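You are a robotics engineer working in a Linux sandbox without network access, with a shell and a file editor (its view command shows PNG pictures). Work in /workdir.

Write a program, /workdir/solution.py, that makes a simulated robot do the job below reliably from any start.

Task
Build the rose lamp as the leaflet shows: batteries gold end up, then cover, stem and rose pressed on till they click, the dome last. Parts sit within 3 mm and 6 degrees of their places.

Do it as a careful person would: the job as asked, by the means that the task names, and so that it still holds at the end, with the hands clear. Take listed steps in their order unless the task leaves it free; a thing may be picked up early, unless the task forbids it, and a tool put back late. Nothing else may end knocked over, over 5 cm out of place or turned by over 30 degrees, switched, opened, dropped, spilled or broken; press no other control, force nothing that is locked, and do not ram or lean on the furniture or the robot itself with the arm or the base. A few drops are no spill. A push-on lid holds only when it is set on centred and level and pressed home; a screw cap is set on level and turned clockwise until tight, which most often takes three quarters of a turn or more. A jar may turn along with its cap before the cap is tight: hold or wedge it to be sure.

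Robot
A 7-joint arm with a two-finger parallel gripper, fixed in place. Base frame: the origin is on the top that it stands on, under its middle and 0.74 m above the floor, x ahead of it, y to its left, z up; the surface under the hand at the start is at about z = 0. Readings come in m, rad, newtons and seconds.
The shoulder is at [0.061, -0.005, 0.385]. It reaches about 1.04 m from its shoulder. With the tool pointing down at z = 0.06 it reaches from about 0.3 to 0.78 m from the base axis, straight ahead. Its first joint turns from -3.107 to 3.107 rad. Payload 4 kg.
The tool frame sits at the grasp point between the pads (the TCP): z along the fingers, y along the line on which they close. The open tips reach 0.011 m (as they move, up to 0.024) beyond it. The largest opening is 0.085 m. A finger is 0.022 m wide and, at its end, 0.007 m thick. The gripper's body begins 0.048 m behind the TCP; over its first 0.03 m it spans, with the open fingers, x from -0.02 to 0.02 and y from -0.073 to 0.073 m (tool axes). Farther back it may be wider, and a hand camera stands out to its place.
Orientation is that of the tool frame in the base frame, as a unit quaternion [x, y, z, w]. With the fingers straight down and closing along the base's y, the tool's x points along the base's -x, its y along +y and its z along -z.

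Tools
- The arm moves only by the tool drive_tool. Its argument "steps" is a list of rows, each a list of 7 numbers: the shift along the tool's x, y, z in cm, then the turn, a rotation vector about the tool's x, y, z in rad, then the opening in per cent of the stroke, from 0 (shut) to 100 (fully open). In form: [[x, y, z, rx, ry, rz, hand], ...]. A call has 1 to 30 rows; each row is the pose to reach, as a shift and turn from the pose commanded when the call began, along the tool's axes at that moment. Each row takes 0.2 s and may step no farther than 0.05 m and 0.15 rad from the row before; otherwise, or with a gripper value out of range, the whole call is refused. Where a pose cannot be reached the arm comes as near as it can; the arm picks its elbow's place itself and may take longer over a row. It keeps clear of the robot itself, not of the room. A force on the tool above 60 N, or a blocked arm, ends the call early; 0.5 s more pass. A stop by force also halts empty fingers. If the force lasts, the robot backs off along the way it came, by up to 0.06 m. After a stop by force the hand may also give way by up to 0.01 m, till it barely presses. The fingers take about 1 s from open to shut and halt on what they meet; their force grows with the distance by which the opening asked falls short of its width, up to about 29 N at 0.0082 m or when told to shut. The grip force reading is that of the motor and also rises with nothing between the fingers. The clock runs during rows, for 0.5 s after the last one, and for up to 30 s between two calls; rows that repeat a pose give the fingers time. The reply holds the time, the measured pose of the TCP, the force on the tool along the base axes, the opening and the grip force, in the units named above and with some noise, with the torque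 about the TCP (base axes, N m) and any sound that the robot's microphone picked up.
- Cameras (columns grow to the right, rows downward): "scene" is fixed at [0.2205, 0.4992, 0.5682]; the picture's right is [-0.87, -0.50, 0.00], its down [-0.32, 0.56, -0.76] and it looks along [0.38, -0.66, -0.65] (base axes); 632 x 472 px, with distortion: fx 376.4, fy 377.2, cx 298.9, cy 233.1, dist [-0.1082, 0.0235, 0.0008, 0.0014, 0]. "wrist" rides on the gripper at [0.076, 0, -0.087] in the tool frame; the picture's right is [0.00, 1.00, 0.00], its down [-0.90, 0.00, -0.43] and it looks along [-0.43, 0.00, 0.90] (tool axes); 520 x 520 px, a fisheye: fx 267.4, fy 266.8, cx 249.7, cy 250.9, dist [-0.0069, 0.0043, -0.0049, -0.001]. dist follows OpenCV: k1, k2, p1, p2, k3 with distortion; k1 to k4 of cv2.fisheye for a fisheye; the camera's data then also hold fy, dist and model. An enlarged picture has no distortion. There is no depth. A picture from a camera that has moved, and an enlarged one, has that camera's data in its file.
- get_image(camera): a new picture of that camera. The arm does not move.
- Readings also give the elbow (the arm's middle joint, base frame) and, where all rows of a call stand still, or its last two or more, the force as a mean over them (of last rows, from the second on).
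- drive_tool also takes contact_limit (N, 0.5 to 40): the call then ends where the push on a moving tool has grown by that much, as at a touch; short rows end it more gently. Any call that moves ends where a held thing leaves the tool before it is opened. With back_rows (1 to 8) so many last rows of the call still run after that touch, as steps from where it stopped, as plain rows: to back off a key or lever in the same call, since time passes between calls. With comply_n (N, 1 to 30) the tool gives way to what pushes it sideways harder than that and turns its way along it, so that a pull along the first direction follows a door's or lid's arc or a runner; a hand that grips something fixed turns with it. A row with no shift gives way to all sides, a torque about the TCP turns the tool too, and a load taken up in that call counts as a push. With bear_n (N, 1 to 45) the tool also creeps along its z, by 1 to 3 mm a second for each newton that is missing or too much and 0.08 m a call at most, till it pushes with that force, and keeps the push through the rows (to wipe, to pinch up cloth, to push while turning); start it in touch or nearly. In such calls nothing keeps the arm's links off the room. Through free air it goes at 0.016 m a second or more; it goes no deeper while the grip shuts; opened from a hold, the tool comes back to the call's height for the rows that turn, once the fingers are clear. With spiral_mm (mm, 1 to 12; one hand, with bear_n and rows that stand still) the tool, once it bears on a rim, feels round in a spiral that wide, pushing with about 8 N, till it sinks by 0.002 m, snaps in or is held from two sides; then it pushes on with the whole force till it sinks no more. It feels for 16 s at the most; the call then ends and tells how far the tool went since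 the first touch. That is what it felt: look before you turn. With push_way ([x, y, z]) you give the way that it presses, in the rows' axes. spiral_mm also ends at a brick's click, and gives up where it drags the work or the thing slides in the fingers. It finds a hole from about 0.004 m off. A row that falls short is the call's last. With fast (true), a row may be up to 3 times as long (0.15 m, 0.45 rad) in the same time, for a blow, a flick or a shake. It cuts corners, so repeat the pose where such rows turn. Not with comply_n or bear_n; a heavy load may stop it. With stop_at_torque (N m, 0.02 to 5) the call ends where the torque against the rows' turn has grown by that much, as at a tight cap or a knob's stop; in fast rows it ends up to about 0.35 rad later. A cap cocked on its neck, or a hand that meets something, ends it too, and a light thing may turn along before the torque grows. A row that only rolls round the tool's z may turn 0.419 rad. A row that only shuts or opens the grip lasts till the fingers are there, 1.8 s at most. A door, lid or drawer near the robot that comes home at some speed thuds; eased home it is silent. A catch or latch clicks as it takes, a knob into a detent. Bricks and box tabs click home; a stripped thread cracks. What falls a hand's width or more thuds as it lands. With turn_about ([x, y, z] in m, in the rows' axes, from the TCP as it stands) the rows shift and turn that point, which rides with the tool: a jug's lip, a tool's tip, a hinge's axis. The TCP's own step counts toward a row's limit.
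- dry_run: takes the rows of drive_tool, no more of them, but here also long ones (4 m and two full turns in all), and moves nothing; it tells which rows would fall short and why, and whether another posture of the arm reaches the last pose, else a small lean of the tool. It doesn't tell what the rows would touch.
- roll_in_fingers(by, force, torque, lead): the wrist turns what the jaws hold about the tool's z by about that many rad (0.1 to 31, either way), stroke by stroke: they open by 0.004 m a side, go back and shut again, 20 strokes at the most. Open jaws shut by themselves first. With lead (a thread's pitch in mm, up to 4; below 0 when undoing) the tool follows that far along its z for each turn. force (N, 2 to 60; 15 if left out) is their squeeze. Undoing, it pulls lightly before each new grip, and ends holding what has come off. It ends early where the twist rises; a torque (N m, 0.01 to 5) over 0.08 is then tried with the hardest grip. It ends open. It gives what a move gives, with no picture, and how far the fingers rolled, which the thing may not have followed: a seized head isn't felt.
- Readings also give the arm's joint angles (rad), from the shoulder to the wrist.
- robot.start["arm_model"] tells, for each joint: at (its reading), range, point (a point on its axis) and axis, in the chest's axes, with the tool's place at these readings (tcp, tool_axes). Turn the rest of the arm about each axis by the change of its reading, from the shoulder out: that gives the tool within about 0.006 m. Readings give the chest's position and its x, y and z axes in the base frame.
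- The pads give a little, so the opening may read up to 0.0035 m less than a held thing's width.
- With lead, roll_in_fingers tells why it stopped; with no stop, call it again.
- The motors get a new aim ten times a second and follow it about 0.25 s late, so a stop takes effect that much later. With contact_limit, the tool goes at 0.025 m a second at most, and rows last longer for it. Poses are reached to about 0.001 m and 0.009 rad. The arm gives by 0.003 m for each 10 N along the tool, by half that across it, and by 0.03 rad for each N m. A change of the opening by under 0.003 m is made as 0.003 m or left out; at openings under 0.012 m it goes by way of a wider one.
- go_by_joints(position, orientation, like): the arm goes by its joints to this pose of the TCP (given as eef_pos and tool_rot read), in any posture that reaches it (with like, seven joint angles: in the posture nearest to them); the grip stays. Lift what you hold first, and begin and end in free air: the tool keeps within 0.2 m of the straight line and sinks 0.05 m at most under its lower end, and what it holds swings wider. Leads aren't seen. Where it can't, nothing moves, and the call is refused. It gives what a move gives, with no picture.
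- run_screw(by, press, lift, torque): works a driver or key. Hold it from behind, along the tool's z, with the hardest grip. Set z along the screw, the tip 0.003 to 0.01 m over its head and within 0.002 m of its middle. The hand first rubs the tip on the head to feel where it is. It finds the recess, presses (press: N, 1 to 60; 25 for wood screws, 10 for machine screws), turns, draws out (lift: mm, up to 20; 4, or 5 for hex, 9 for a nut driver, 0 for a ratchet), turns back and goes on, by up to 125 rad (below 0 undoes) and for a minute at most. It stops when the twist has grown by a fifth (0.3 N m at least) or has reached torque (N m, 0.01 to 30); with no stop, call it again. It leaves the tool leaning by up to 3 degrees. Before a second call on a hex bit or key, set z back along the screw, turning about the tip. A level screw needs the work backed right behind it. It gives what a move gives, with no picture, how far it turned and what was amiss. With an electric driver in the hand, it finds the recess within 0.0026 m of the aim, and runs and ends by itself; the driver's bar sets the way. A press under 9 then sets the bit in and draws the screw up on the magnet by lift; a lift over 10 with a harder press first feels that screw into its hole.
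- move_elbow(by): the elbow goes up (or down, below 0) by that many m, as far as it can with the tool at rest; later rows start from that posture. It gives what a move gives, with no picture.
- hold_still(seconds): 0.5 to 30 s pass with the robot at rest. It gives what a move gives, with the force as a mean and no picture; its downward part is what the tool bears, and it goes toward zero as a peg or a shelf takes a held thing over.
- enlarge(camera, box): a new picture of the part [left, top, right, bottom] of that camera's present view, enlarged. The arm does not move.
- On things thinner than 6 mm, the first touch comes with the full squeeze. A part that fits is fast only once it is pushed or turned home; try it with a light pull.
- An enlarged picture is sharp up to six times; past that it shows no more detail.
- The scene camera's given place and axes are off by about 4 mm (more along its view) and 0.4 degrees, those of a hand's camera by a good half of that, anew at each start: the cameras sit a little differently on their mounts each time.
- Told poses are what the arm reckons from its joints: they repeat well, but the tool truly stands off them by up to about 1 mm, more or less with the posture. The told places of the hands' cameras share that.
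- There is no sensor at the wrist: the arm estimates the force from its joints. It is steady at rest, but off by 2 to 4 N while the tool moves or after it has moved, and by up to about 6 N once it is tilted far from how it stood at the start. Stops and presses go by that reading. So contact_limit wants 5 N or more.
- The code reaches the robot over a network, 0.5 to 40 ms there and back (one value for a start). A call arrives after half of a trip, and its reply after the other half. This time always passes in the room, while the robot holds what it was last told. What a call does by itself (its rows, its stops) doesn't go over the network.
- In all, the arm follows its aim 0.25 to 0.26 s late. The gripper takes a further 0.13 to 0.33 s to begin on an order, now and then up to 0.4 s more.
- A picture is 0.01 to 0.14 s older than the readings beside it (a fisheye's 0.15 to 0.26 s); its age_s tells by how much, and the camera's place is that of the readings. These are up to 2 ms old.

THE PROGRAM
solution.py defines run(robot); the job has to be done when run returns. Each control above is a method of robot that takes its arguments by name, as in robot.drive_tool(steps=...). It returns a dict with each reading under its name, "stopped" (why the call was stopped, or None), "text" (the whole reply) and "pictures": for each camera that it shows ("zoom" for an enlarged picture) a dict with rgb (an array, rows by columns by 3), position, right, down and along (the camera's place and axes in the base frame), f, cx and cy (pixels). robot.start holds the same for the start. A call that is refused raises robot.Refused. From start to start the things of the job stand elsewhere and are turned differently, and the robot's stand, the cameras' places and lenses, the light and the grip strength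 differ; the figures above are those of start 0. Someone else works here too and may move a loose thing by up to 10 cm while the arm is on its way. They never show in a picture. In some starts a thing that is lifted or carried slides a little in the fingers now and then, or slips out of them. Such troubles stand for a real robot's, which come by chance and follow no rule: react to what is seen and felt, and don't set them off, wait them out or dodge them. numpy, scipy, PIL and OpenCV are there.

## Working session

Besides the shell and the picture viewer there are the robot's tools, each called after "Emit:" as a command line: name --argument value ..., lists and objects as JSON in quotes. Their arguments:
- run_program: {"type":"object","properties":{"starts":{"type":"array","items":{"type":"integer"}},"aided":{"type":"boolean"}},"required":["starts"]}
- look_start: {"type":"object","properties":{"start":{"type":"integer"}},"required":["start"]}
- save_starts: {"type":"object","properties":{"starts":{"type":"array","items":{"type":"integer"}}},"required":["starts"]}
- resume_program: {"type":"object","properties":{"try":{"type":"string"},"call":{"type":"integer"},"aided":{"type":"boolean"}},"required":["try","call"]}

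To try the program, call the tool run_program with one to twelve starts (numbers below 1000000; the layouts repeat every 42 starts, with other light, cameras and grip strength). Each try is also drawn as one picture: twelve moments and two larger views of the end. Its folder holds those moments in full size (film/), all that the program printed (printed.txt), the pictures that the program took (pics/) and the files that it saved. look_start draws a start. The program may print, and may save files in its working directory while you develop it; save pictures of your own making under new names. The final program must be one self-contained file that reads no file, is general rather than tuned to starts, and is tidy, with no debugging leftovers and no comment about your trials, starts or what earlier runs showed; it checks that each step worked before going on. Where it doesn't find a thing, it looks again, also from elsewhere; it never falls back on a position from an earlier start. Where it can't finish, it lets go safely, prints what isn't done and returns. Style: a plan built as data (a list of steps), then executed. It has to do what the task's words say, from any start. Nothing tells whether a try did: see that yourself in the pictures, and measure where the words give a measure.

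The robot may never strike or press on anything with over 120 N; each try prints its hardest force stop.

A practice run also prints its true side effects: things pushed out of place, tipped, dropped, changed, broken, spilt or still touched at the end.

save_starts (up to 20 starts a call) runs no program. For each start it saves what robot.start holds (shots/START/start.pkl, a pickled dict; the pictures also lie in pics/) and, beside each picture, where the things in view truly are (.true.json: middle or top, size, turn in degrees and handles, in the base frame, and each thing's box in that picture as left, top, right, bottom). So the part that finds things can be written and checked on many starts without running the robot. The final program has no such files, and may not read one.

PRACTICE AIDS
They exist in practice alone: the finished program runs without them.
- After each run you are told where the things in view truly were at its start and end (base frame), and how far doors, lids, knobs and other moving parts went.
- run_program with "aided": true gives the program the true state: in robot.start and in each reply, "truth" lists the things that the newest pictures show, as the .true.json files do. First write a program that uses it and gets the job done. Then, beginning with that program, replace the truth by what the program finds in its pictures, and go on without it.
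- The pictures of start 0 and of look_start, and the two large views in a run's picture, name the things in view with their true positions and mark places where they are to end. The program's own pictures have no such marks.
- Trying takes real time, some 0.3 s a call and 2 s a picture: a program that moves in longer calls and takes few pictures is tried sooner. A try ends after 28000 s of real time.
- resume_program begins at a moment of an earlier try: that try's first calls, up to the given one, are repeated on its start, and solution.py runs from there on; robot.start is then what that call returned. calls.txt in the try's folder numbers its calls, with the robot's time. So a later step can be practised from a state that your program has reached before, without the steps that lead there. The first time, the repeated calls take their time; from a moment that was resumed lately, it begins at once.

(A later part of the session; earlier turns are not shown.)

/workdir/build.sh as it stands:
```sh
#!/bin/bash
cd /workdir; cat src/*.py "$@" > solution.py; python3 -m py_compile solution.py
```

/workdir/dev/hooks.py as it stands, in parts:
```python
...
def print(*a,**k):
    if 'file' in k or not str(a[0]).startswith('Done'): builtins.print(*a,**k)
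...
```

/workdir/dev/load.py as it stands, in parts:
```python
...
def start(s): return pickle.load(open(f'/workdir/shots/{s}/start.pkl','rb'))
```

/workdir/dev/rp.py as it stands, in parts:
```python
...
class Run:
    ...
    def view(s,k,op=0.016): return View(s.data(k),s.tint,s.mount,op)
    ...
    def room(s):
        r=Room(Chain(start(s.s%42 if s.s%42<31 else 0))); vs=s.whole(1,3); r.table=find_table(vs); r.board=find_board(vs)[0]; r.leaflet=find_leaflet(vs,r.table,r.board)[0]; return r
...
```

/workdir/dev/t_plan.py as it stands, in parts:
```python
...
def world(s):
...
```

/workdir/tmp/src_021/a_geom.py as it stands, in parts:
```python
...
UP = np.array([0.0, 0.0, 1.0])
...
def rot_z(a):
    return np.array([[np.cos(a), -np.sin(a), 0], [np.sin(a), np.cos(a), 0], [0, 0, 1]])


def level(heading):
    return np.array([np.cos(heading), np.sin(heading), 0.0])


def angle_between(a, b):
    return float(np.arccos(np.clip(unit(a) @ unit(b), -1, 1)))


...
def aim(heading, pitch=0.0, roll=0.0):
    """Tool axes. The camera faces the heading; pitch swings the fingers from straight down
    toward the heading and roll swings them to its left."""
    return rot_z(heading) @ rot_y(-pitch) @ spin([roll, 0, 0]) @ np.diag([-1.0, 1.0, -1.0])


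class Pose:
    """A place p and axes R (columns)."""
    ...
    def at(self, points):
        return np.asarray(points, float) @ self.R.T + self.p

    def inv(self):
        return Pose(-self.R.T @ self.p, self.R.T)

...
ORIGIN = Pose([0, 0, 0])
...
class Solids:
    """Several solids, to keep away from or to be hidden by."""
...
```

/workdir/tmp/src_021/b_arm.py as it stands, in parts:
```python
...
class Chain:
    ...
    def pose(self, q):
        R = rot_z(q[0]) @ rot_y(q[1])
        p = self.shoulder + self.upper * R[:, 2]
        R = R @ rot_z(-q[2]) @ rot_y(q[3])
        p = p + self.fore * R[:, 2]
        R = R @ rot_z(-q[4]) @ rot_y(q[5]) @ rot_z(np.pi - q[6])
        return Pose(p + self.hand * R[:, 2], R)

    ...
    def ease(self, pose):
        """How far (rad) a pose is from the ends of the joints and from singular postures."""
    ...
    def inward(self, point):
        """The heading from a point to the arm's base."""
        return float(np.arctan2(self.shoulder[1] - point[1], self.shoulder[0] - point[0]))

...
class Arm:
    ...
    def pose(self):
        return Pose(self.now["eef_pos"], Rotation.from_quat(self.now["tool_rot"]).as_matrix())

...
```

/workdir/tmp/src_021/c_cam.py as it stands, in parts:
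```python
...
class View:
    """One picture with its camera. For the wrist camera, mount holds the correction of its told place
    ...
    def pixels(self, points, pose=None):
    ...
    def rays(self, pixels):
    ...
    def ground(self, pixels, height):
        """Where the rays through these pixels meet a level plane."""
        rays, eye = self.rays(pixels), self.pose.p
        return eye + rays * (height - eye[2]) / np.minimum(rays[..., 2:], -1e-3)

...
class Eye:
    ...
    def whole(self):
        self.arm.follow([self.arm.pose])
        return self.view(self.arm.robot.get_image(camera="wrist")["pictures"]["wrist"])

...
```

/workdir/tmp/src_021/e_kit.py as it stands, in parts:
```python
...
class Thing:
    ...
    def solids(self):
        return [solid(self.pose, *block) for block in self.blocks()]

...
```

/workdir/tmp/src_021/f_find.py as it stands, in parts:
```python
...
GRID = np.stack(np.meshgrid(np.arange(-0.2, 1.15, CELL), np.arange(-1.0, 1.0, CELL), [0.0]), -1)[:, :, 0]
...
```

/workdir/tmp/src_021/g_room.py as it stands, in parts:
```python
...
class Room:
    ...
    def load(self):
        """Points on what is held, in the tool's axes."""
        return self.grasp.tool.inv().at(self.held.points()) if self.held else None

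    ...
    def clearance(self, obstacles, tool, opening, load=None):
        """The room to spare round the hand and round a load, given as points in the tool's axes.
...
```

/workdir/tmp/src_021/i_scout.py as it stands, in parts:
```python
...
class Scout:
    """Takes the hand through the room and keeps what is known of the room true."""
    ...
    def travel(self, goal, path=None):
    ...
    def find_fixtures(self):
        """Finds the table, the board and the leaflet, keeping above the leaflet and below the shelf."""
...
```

```bash
cd /workdir/dev && cat > t_cam.py <<'EOF'
from rp import *
import collections
c=collections.Counter()
for s in range(31):
    d=start(s); c[tuple(np.round(d['pictures']['scene']['position'],2))]+=1
print(c)
ims=[]
for name in ['021_start65','021_start17','021_start27','021_start1','021_start50','020_start25','021_start20','021_start30']:
    R=Run(name); cam=np.array(json.load(open(R.d+'/pics/000_scene.json'))['position']); best=[]
    for k,f in enumerate(R.f):
        if 'wrist' in f:
            j=json.load(open(f[:-4]+'.json')); a=np.degrees(angle_between(cam*[1,1,0.3]-j['position'],j['along'])); best.append((a,k))
    for a,k in sorted(best)[:1]:
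        v=R.view(k); im=v.rgb.copy()
        for z in np.arange(-0.7,0.6,0.1):
            p=v.pixels(cam*[1,1,0]+z*UP); cv2.circle(im,tuple(int(x) for x in p),2,(255,0,0) if z>-0.01 else (0,0,255),-1)
        ims.append(im); print(name,k,a,cam)
cv2.imwrite('/workdir/tmp/a.png',cv2.resize(np.vstack([np.hstack(ims[:4]),np.hstack(ims[4:])]),None,fx=.8,fy=.8)[:,:,::-1])
EOF
python3 t_cam.py
```

```text
Counter({(np.float64(0.22), np.float64(0.65), np.float64(0.57)): 6, (np.float64(0.05), np.float64(0.65), np.float64(0.73)): 5, (np.float64(0.4), np.float64(0.65), np.float64(0.57)): 5, (np.float64(0.22), np.float64(0.5), np.float64(0.57)): 4, (np.float64(0.05), np.float64(0.65), np.float64(0.57)): 4, (np.float64(0.05), np.float64(0.5), np.float64(0.57)): 2, (np.float64(0.4), np.float64(0.65), np.float64(0.73)): 1, (np.float64(0.4), np.float64(-0.5), np.float64(0.57)): 1, (np.float64(0.05), np.float64(0.5), np.float64(0.73)): 1, (np.float64(0.22), np.float64(0.65), np.float64(0.73)): 1, (np.float64(0.4), np.float64(0.5), np.float64(0.57)): 1})
021_start65 30 48.529432620777854 [ 0.2205 -0.4991  0.5682]
021_start17 40 20.24686199774075 [0.2201 0.6494 0.7279]
021_start27 3 42.83166620516173 [0.2202 0.6491 0.5681]
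021_start1 0 44.07082694024985 [0.3997 0.6497 0.7273]
021_start50 3 49.27052349081314 [0.0504 0.6491 0.7282]
020_start25 3 44.65222243655346 [0.0504 0.4993 0.568 ]
021_start20 3 44.13942381014738 [0.2208 0.6491 0.5684]
021_start30 3 48.677030752243724 [0.051  0.6498 0.7275]
```

View /workdir/tmp/a.png

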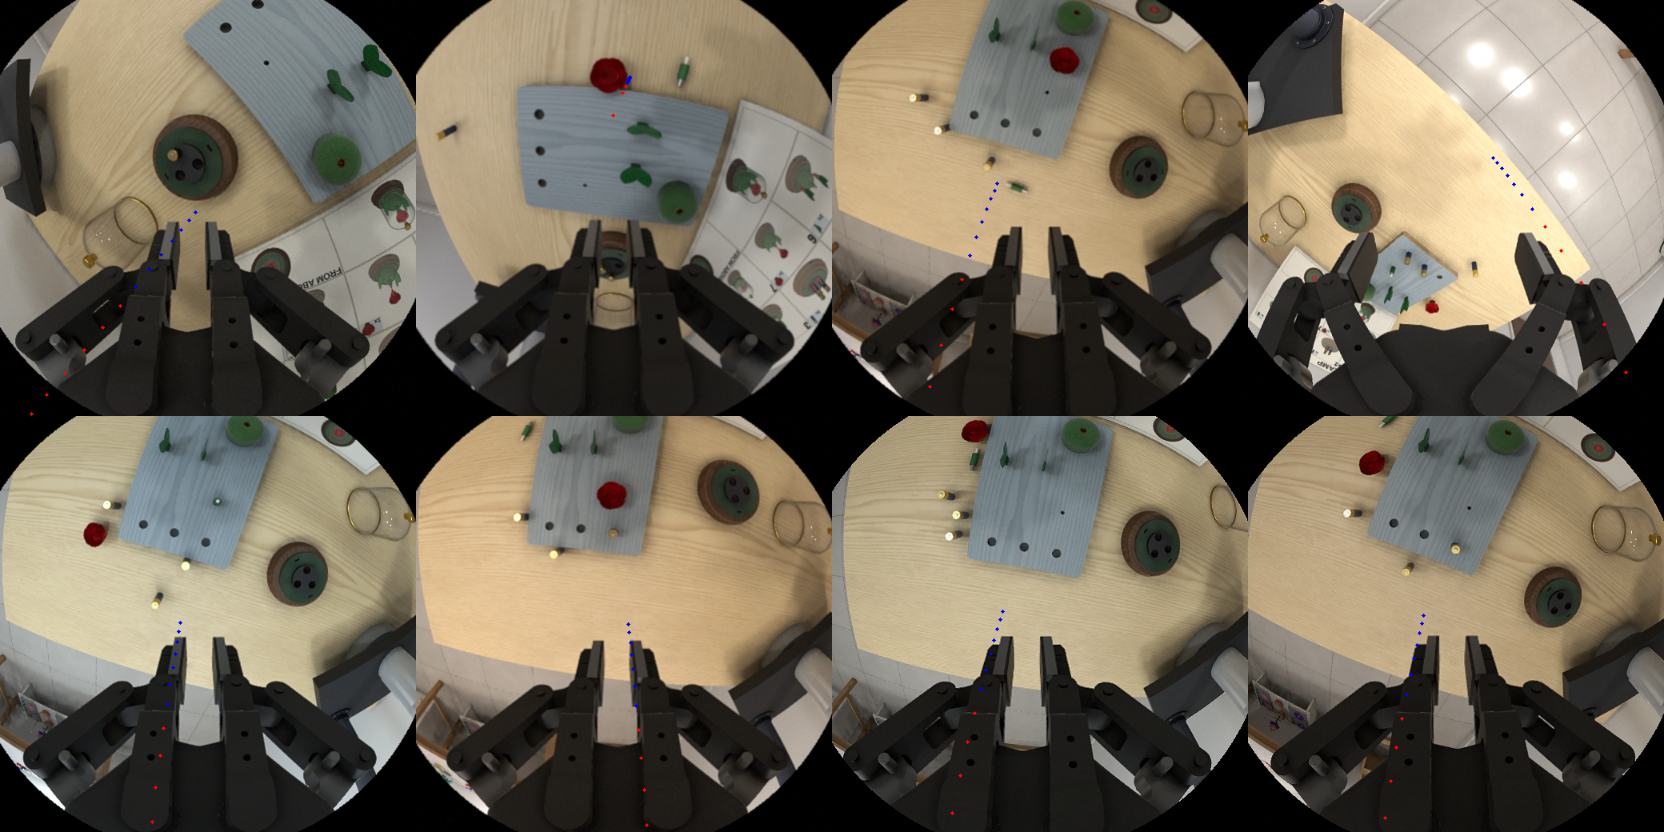

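```bash
cd /workdir/dev && cat > t_cam.py <<'EOF'
from t_plan import *
ims=[]
for s in [0,1,3,8,17,23,25,28,12]:
    d=start(s); r=world(s); v=View(d['pictures']['scene']); im=v.rgb.copy()
    for x in np.arange(-0.6,1.3,0.1):
        for y in (0.18,):
            for z in (0,):
                p=v.pixels(r.leaflet.at([x,y,z])); 
                if np.all(np.abs(p)<2000): cv2.circle(im,tuple(int(x) for x in p),2,(255,0,0),-1); cv2.putText(im,'%.1f'%x,tuple(int(x) for x in p),0,0.35,(0,0,255))
    ims.append(im); print(s,r.leaflet.inv().at(r.chain.shoulder).round(2),d['pictures']['scene']['position'])
cv2.imwrite('/workdir/tmp/a.png',cv2.resize(np.vstack([np.hstack(ims[k:k+3]) for k in (0,3,6)]),None,fx=.85,fy=.85)[:,:,::-1])
r=world(23); T=Pose([0.3758,-0.4016,0.1776]); print(r.leaflet.inv().at(T.p))
EOF
python3 t_cam.py
```

```text
0 [ 0.4  -0.45  0.38] [0.2205 0.4992 0.5682]
1 [ 0.45 -0.33  0.38] [0.3997 0.6497 0.7273]
3 [ 0.5  -0.4   0.38] [0.0509 0.6494 0.7283]
8 [ 0.45 -0.34  0.38] [0.2206 0.6492 0.5682]
17 [ 0.45 -0.33  0.38] [0.2201 0.6494 0.7279]
23 [ 0.4  -0.45  0.38] [0.2202 0.6489 0.5683]
25 [ 0.45 -0.44  0.38] [0.0504 0.4993 0.568 ]
28 [ 0.5  -0.39  0.38] [0.2206 0.4993 0.5682]
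12 [ 0.5  -0.4   0.38] [0.2206 0.4992 0.5682]
[0.4632 0.062  0.1776]
```

View /workdir/tmp/a.png

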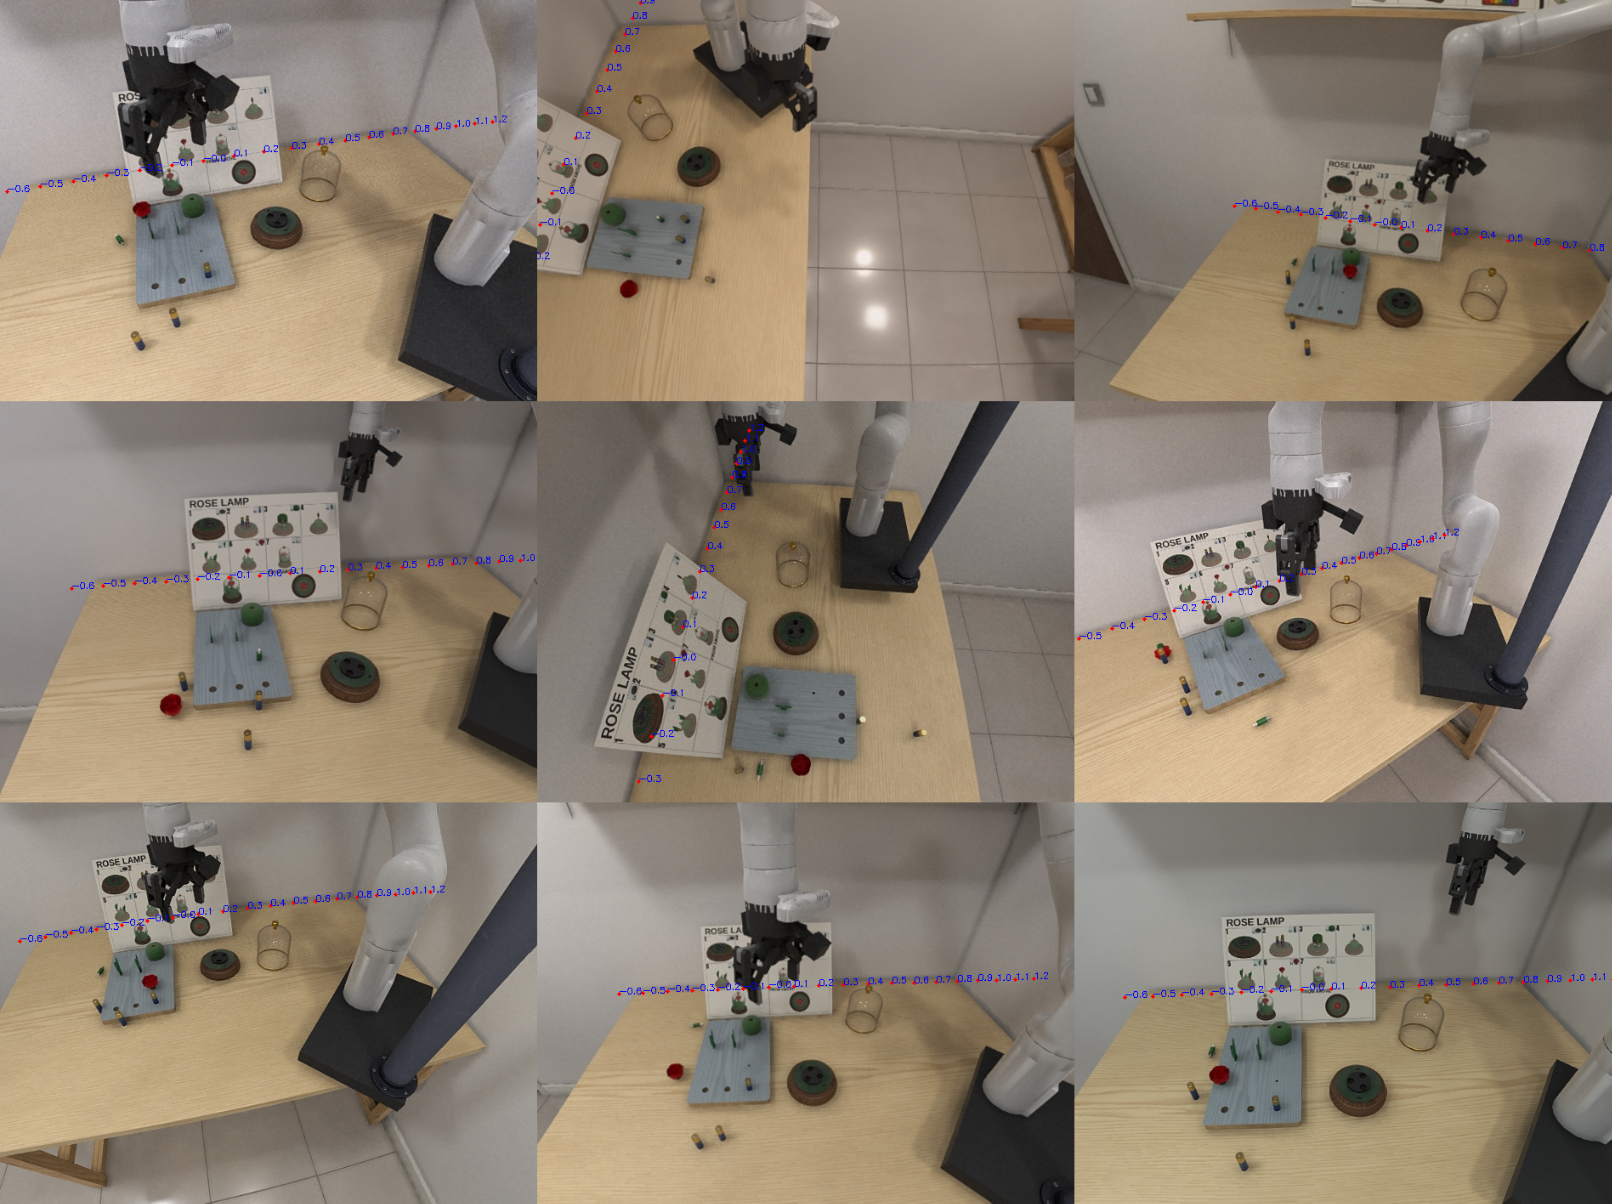

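```bash
cd /workdir && cat > dev/mast.py <<'EOF'

def run(robot):
    s=Scout(robot); s.find_fixtures(); arm=s.arm; ch=arm.chain
    b=ch.inward(s.room.board.p)+np.pi
    n=0
    for turn,reach,z,pitch,head in ((0.0,0.42,0.3,0.9,0.0),(0.0,0.42,0.3,0.9,0.8),(0.0,0.42,0.3,0.9,-0.8),(0.3,0.4,0.33,1.2,0.5),(0.3,0.4,0.33,1.2,-0.5),(0.3,0.45,0.36,1.6,-1.2),(0.0,0.5,0.36,1.6,-1.2)):
        spot=ch.shoulder*[1,1,0]+reach*level(b+turn)+z*UP
        T=Pose(spot,aim(ch.inward(spot)+head,pitch)@rot_z(np.pi))
        T2=Pose(spot,aim(ch.inward(spot)+head,pitch))
        for T in (T,T2):
            if ch.ease(T)>0.1 and s.room.clearance(Solids(s.room.solids()),T,0.016)>0.03:
                try: s.travel(T); s.eye.whole(); print('ok',turn,pitch,head)
                except Trouble as e: print(e)
EOF
./build.sh dev/mast.py
```

```text
(no output)
```

Emit:
run_program --starts '[17,65]' --aided true

```text
start 17: the program ran to its end; ended at 66 s after 54 calls; force stops 0; side effects: none; picture: runs/022_start17/film.png
truly, at the start (base frame, m): lamp base middle [0.237, 0.337, 0.02], turned 71.0 degrees; battery middle [-0.075, 0.579, 0.025], turned 114.0 degrees; battery middle [0.066, 0.558, 0.025], turned 118.0 degrees; battery middle [0.337, 0.687, 0.025], turned 158.0 degrees; leaf pick middle [0.25, 0.605, 0.042], turned -90.0 degrees; leaf pick middle [0.25, 0.545, 0.042], turned -90.0 degrees; lamp dome middle [0.263, 0.13, 0.072], turned -120.0 degrees; battery cover middle [0.32, 0.5, 0.037], turned -90.0 degrees; light stem middle [0.293, 0.683, 0.006], turned 84.0 degrees; lamp rose middle [0.201, 0.663, 0.02], turned -107.0 degrees; rose lamp leaflet middle [0.484, 0.46, 0.133], turned -89.0 degrees
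truly, at the end (base frame, m): lamp base middle [0.237, 0.337, 0.02], turned 71.0 degrees; battery middle [-0.075, 0.579, 0.025], turned 114.0 degrees; battery middle [0.066, 0.558, 0.025], turned 118.0 degrees; battery middle [0.337, 0.687, 0.025], turned 158.0 degrees; leaf pick middle [0.25, 0.605, 0.042], turned -90.0 degrees; leaf pick middle [0.25, 0.545, 0.042], turned -90.0 degrees; lamp dome middle [0.263, 0.13, 0.072], turned -120.0 degrees; battery cover middle [0.32, 0.5, 0.037], turned -90.0 degrees; light stem middle [0.293, 0.683, 0.006], turned 84.0 degrees; lamp rose middle [0.201, 0.663, 0.02], turned -107.0 degrees; lamp parts board middle [0.22, 0.545, 0.009], turned -90.0 degrees; rose lamp leaflet middle [0.484, 0.46, 0.133], turned -89.0 degrees
ok 0.0 0.9 0.8
ok 0.0 0.9 0.8
ok 0.0 0.9 -0.8
ok 0.0 0.9 -0.8

start 65: the program ran to its end; ended at 52 s after 35 calls; force stops 0; side effects: none; picture: runs/022_start65/film.png
truly, at the start (base frame, m): lamp base middle [0.464, 0.015, 0.02], turned 39.0 degrees; battery middle [0.666, 0.283, 0.025], turned -126.0 degrees; battery middle [0.624, 0.338, 0.025], turned 41.0 degrees; battery middle [0.789, 0.212, 0.025], turned -95.0 degrees; leaf pick middle [0.675, 0.18, 0.042], turned -135.0 degrees; leaf pick middle [0.633, 0.138, 0.042], turned -135.0 degrees; lamp dome middle [0.345, -0.129, 0.072], turned -19.0 degrees; battery cover middle [0.651, 0.056, 0.037], turned -135.0 degrees; light stem middle [0.449, 0.317, 0.006], turned 46.0 degrees; lamp rose middle [0.812, 0.19, 0.02], turned -60.0 degrees; lamp parts board middle [0.612, 0.159, 0.009], turned -135.0 degrees
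truly, at the end (base frame, m): lamp base middle [0.464, 0.015, 0.02], turned 39.0 degrees; battery middle [0.666, 0.283, 0.025], turned -126.0 degrees; battery middle [0.624, 0.338, 0.025], turned 41.0 degrees; battery middle [0.789, 0.212, 0.025], turned -95.0 degrees; leaf pick middle [0.675, 0.18, 0.042], turned -135.0 degrees; leaf pick middle [0.633, 0.138, 0.042], turned -135.0 degrees; lamp dome middle [0.345, -0.129, 0.072], turned -19.0 degrees; battery cover middle [0.651, 0.056, 0.037], turned -135.0 degrees; light stem middle [0.449, 0.317, 0.006], turned 46.0 degrees; lamp rose middle [0.812, 0.19, 0.02], turned -60.0 degrees; lamp parts board middle [0.612, 0.159, 0.009], turned -135.0 degrees; rose lamp leaflet middle [0.728, -0.099, 0.133], turned -135.0 degrees
ok 0.0 0.9 0.8
ok 0.0 0.9 0.8
ok 0.0 0.9 -0.8
ok 0.0 0.9 -0.8
```

```bash
cd /workdir && python3 - <<'EOF'
import cv2,glob,numpy as np
ims=[]
for d in ('022_start17','022_start65'):
    f=sorted(glob.glob(f'runs/{d}/pics/*wrist.png'))[-4:]
    ims.append(np.hstack([cv2.resize(cv2.imread(x),(420,420)) for x in f]))
cv2.imwrite('tmp/a.png',np.vstack(ims))
EOF
```

```text
(no output)
```

View /workdir/tmp/a.png

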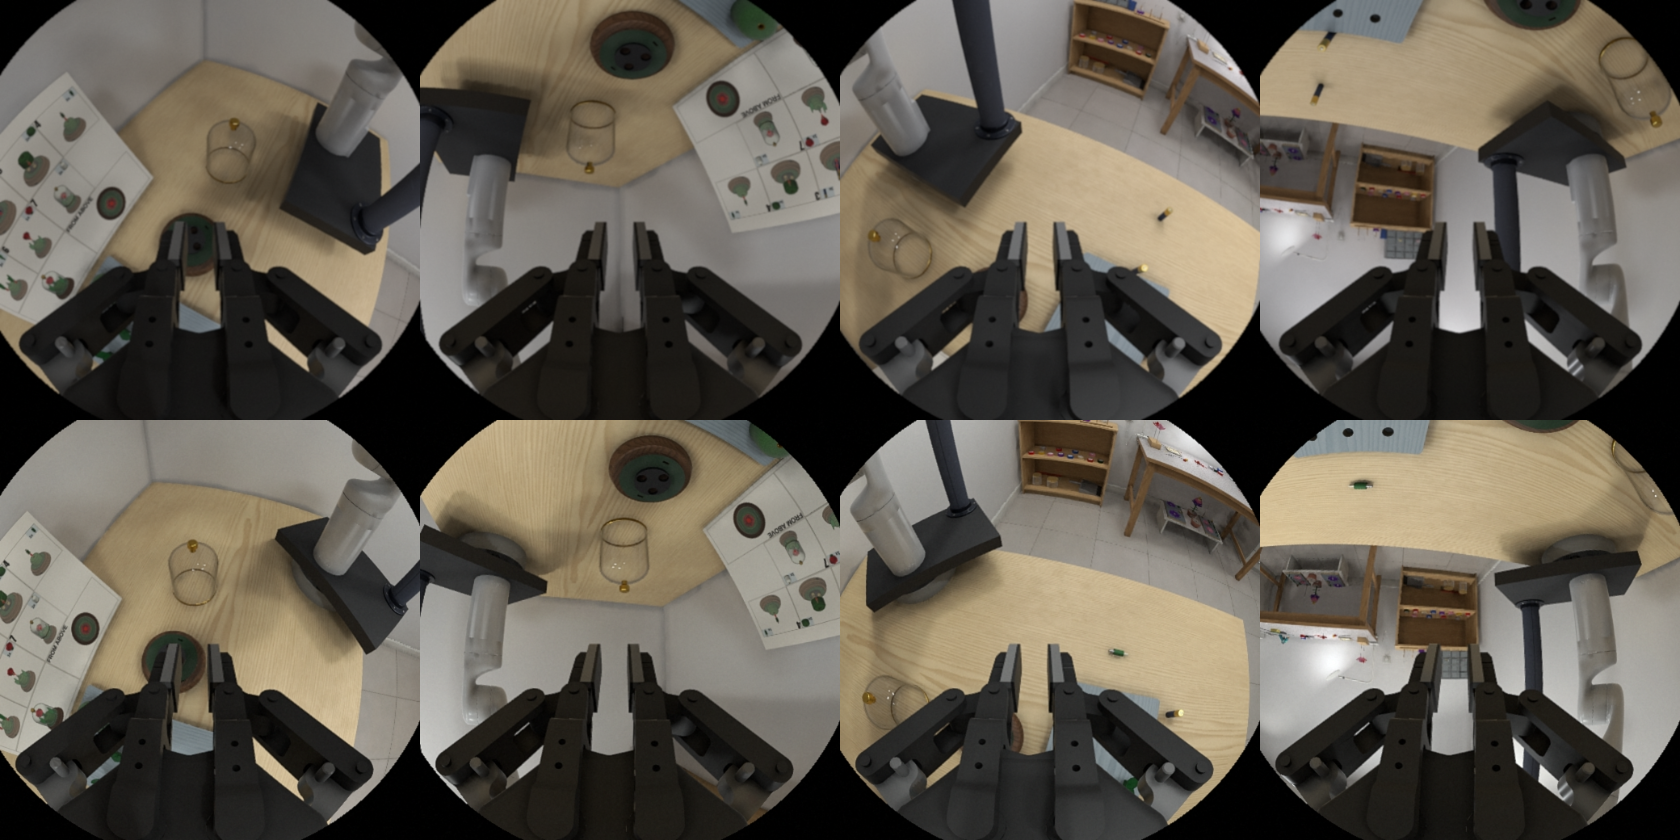

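```bash
cd /workdir/dev && cat > t_cam.py <<'EOF'
from t_plan import *
from rp import Run
ims=[]
def drawbox(im,v,pose,lo,hi,col):
    c=np.array(list(product(*zip(lo,hi))))
    for i in range(8):
        for j in range(i):
            if np.sum(c[i]!=c[j])==1:
                P=pose.at(np.linspace(c[i],c[j],40)); P=P[(P-v.pose.p)@v.pose.axis>0.02]
                if len(P)>1: cv2.polylines(im,[np.clip(v.pixels(P),-3000,3000).astype(np.int32)],False,col,1)
for name in ('022_start17','022_start65'):
    R=Run(name); r=R.room(); print(r.chain.shoulder, r.leaflet.inv().at(r.chain.shoulder))
    l=r.leaflet.inv().at(GRID[r.table>0]); print('table',l.min(0),l.max(0))
    for k in (-4,-2):
        v=R.view(k); im=v.rgb.copy()
        drawbox(im,v,ORIGIN,(-0.125,-0.145,0.0),(0.125,0.145,0.10),(255,0,0))
        drawbox(im,v,ORIGIN,(-0.12,0.08,0.1),(-0.06,0.14,1.0),(0,255,0))
        drawbox(im,v,r.leaflet,(0.72,-0.6,0),(0.7201,0.18,1),(0,0,255))
        ims.append(cv2.resize(im,None,fx=1.4,fy=1.4))
cv2.imwrite('/workdir/tmp/a.png',np.vstack([np.hstack(ims[k:k+2]) for k in (0,2)])[:,:,::-1])
EOF
python3 t_cam.py
```

```text
[0.0599 0.     0.3849] [ 0.465  -0.3251  0.3849]
table [-0.51  -0.585  0.   ] [0.765 0.19  0.   ]
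[0.0602 0.0001 0.3847] [ 0.3993 -0.4419  0.3847]
table [-0.5445 -0.6046  0.    ] [0.6505 0.1909 0.    ]
```

View /workdir/tmp/a.png

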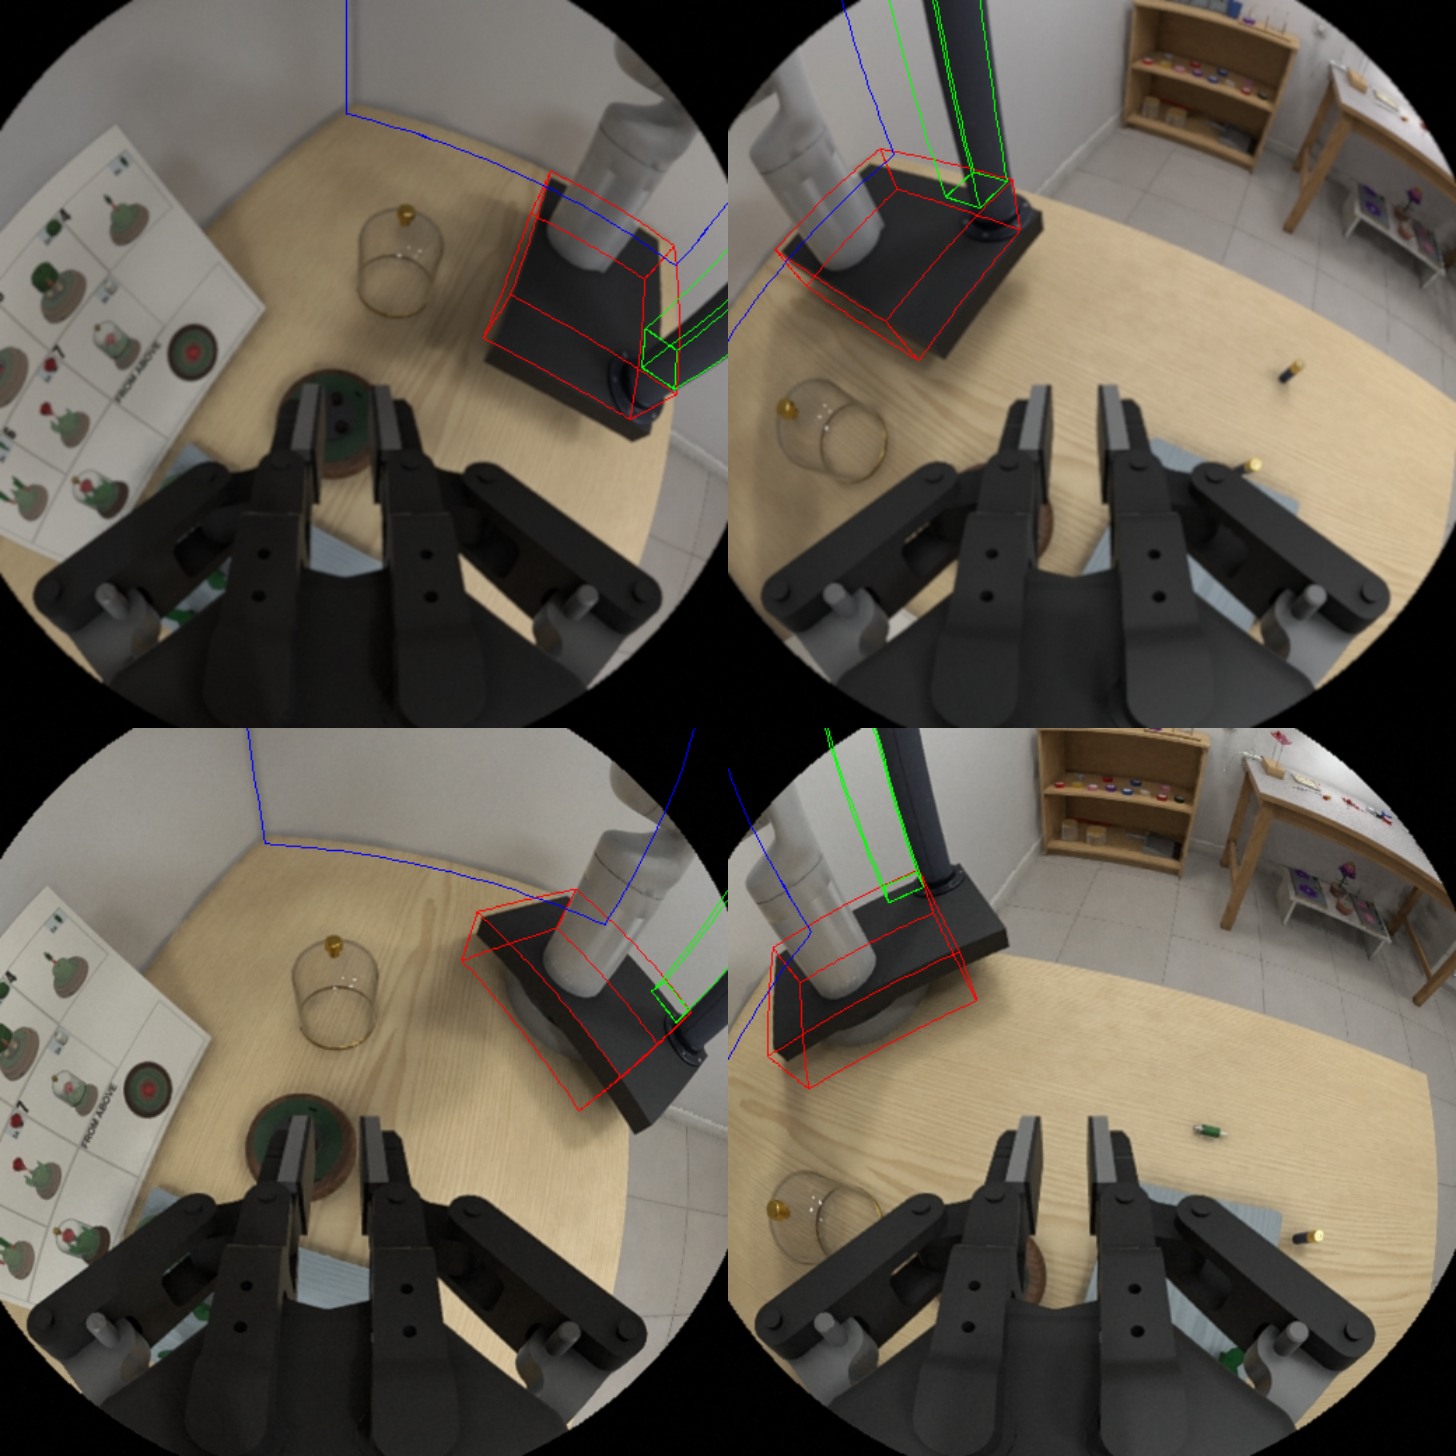

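```bash
cd /workdir/dev && cat > t_cam.py <<'EOF'
from t_plan import *
from rp import Run
def tri(R,*obs):
    A=np.zeros((3,3)); b=np.zeros(3)
    for k,p in obs:
        v=R.view(k); d=v.rays(np.array(p)/1.4); M=np.eye(3)-np.outer(d,d); A+=M; b+=M@v.pose.p
    return np.linalg.solve(A,b)
R=Run('022_start17')
for n,a,b in (('fl',(485,358),(217,345)),('rl',(650,425),(312,212)),('mast',(635,385),(269,218)),('fr',(545,178),(50,250))):
    print(n,R.view(-4).ground(np.array(a)/1.4,0.1),R.view(-2).ground(np.array(b)/1.4,0.1),tri(R,(-4,a),(-2,b)))
R=Run('022_start65')
for n,a,b in (('fl',(640,1105-728),(1003-728,927-728)),('fr',(480,917-728),(778-728,1043-728)),('mast',(685,1040-728),(935-728,885-728))):
    print(n,R.view(-4).ground(np.array(a)/1.4,0.1),R.view(-2).ground(np.array(b)/1.4,0.1),tri(R,(-4,a),(-2,b)))
r=R.room(); print(r.leaflet.inv().at(R.view(-4).ground(np.array([[265,835-728],[400,845-728]])/1.4,0)))
R=Run('022_start17'); r=R.room(); print(r.leaflet.inv().at(R.view(-4).ground(np.array([[348,103],[480,140]])/1.4,0)))
for s in range(31):
    r=world(s); print(s,r.leaflet.inv().at(r.chain.shoulder).round(2)[:2],round(np.degrees(r.leaflet.yaw)),end=' | ')
EOF
python3 t_cam.py
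```

```text
fl [0.1257 0.2317 0.1   ] [0.1148 0.2245 0.1   ] [0.1357 0.2763 0.1799]
rl [-0.086   0.2043  0.1   ] [-0.0854  0.2135  0.1   ] [-0.0378  0.2465  0.1565]
mast [-0.0533  0.1681  0.1   ] [-0.0536  0.1712  0.1   ] [-0.0382  0.1859  0.1204]
fr [ 0.1308 -0.1154  0.1   ] [ 0.1227 -0.1387  0.1   ] [0.1396 0.0007 0.1735]
fl [0.1237 0.1846 0.1   ] [0.1129 0.2084 0.1   ] [0.2799 0.1644 0.2415]
fr [ 0.1288 -0.1347  0.1   ] [ 0.1127 -0.1266  0.1   ] [ 0.2458 -0.0408  0.2102]
mast [-0.0506  0.1681  0.1   ] [-0.0523  0.1571  0.1   ] [-0.3472  0.1835 -0.0758]
[[ 0.7671  0.2052  0.    ]
 [ 0.7951 -0.1182  0.    ]]
[[ 0.7732  0.2082  0.    ]
 [ 0.791  -0.1081 -0.    ]]
0 [ 0.4  -0.45] -135 | 1 [ 0.45 -0.33] -137 | 2 [ 0.45 -0.44] -135 | 3 [ 0.5 -0.4] -135 | 4 [ 0.38 -0.44] -180 | 5 [ 0.49 -0.44] 180 | 6 [ 0.49 -0.4 ] -135 | 7 [ 0.44 -0.43] -90 | 8 [ 0.45 -0.34] -135 | 9 [ 0.5  -0.39] -135 | 10 [ 0.48 -0.34] -180 | 11 [ 0.4  -0.34] -135 | 12 [ 0.5 -0.4] -135 | 13 [ 0.4  -0.45] -135 | 14 [ 0.45 -0.4 ] -135 | 15 [ 0.5  -0.34] -135 | 16 [ 0.5  -0.29] -135 | 17 [ 0.45 -0.33] -90 | 18 [ 0.5  -0.43] -90 | 19 [ 0.45 -0.44] -135 | 20 [ 0.4  -0.39] -135 | 21 [ 0.45 -0.4 ] -135 | 22 [ 0.45 -0.44] -135 | 23 [ 0.4  -0.45] -135 | 24 [ 0.49 -0.34] -180 | 25 [ 0.45 -0.44] -135 | 26 [ 0.41 -0.52] -127 | 27 [ 0.45 -0.34] -135 | 28 [ 0.5  -0.39] -135 | 29 [ 0.45 -0.29] -135 | 30 [ 0.45 -0.29] -135 | 
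```

```bash
cd /workdir/dev && cat t_v.py load.py; head -30 t_find.py
```

```text
from t_plan import *
from multiprocessing import Pool
def test(a):
    s,seed=a; out=[]
    try: r=world(s)
    except Exception: return ''
    ch=r.chain
    if not r.loose('dome') or not r.base: return '%d no dome'%s
    dome=r.loose('dome')[0]; rng=np.random.default_rng(seed*100+s)
    if seed:
        for _ in range(200):
            p=dome.pose.p+rng.uniform(0.04,0.1)*level(rng.uniform(0,6.3))
            if Solids(r.solids(dome)[1:]).gap(np.array([p+0.01*UP,p+0.1*UP])).min()>0.06: dome.pose=Pose(p); break
    here=Pose(r.board.p+0.22*UP,aim(ch.inward(r.board.p)))
    tag='%d/%d r %.2f y %.2f x %.2f'%(s,seed,np.linalg.norm((dome.centre-ch.shoulder)[:2]),*r.leaflet.inv().at(dome.centre)[1::-1])
    sights=[]
    for k in range(2):
        for v,_ in zip(r.viewpoints(dome.centre,(0.075,0.1,0.13,0.17,0.22,0.3),here,0.016,sights,dome),range(8)):
            if r.route(here,v,0.016,HIGH*(k==0)): here=v; sights.append(unit(dome.centre-v.at(CAMERA.p))); break
        else: return tag+' NO VIEW'
    seat=r.base.pose@Pose(0.027*UP); m=Planner(r,dome).next_move(seat)
    if m is None: return tag+' NO MOVE'
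    if not r.route(here,m.stance.tool.raised(HOP),0.016): return tag+' NO WAY TO'
    r.held,r.grasp=dome,m.grasp; m2=Planner(r,dome,slack=0.002).next_move(seat)
    if not r.route(m.stance.tool.raised(HOP),m2.stance.tool.raised(0.128),0.02): return tag+' NO WAY FROM'
    return '' if m.end is seat else tag+' via rest'
with Pool(2) as p: print('\n'.join(x for x in p.map(test,[(s,k) for k in range(8) for s in range(31)]) if x))
import json,glob,cv2,numpy as np,pickle,sys,os
def src(*names):
    g={}
    code=''.join(open(f).read() for f in sorted(glob.glob('/workdir/src/*.py')) if not names or os.path.basename(f)[0] in names)
    open('/workdir/tmp/all.py','w').write(code)
    exec(compile(code,'/workdir/tmp/all.py','exec'),g); return g
def data(run,name):
    d=sorted(glob.glob(f'/workdir/runs/{run}*'))[-1]
    f=glob.glob(f'{d}/pics/{name}*.png')[0]
    j=json.load(open(f[:-4]+'.json')); j['rgb']=cv2.imread(f)[:,:,::-1].copy(); return j
def tile(ims,cols,size,out='/workdir/tmp/a.png'):
    r=[]
    for i in ims:
        s=size/max(i.shape[:2]); i=cv2.resize(i,None,fx=s,fy=s,interpolation=cv2.INTER_AREA if s<1 else cv2.INTER_LINEAR)
        o=np.zeros((size,size,3),np.uint8); o[:i.shape[0],:i.shape[1]]=i[:size,:size,::-1]; r.append(o)
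    while len(r)%cols: r.append(r[0]*0)
    cv2.imwrite(out,np.vstack([np.hstack(r[i:i+cols]) for i in range(0,len(r),cols)]))
np.set_printoptions(precision=4,suppress=True,linewidth=170)
def overlay(shape,pose,v,blockers=(),col=(0,255,255),im=None):
    im=v.rgb.copy() if im is None else im
    local,n,i,o=shape.outline(v,pose,[*blockers,*v.blockers])
    for p in v.pixels(pose.at(local)): cv2.circle(im,(int(round(p[0]*16)),int(round(p[1]*16))),14,col,-1,cv2.LINE_AA,4)
    return im
def truth(s):
    out={}
    for f in sorted(glob.glob(f'/workdir/shots/{s}/pics/*.true.json')):
        for t in json.load(open(f))['things']:
            if not any(np.allclose(t['centre'],u['centre']) for u in out.get(t['name'],[])): out.setdefault(t['name'],[]).append(t)
    return out
def start(s): return pickle.load(open(f'/workdir/shots/{s}/start.pkl','rb'))
from load import *
import time
g=src(); globals().update(g)
NAMES={'base':'lamp base','dome':'lamp dome','cover':'battery cover','rose':'lamp rose','leaf':'leaf pick','battery':'battery','stem':'light stem'}
def views_of(run,pat,mount,opening=0.085):
    out=[]
    for f in sorted(glob.glob(f'/workdir/runs/{run}/pics/{pat}.png')):
        j=json.load(open(f[:-4]+'.json')); j['rgb']=cv2.imread(f)[:,:,::-1].copy(); out.append(View(j,out[0].tint if out else None,mount,opening))
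    return out
class R:
    def may_rest(self,spot,floor):
        if np.hypot(*spot[:2])>1.05: return False
        l=self.leaflet.inv().at(spot)
        if abs(l[0])<0.23 and l[1]>0: return False
        e=(np.abs(self.board.inv().at(spot))-BOARD)[:2].max()
        return floor==0 and e>-0.006 or floor==BOARD_TOP and e<0.006
if __name__=='__main__':
  for s in eval(sys.argv[1]):
    t=truth(s); m=np.zeros(6)
    vs=views_of(f'010_start{s}','*wrist',m)[1:]
    t0=time.time(); r=R(); r.board,sb=find_board(vs[:3]); tab=find_table(vs[:3]); r.leaflet,sl=find_leaflet(vs[:3],tab)
    c=np.array(t['battery cover'][0]['centre']); y=rad(t['leaf pick'][0]['yaw']); B=Pose([*(c-rot_z(y)@[0.045,0.1,0])[:2],0],rot_z(y))
    print('start',s,'board',(B.inv()@r.board).p[:2],round(np.degrees((B.inv()@r.board).yaw)),'%.2f'%sb,'leaflet',(B.inv()@r.leaflet).p[:2],round(np.degrees((B.inv()@r.leaflet).yaw)),'%.2f'%sl,'%.1fs'%(time.time()-t0))
    d=start(s); b0,s0=find_board([View(d['pictures']['scene']),vs[0]]); print('  tint',np.array(vs[0].tint))
    S=Search(r,vs,[])
    for name in KIT:
        t0=time.time(); c=S.candidates(name); line_=''
        acc=[]
        for sc,th in c:
            ce=th.pose.at([0,0,th.length/2]); d=min(np.linalg.norm(ce-u['centre']) for u in t[NAMES[name]])
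```

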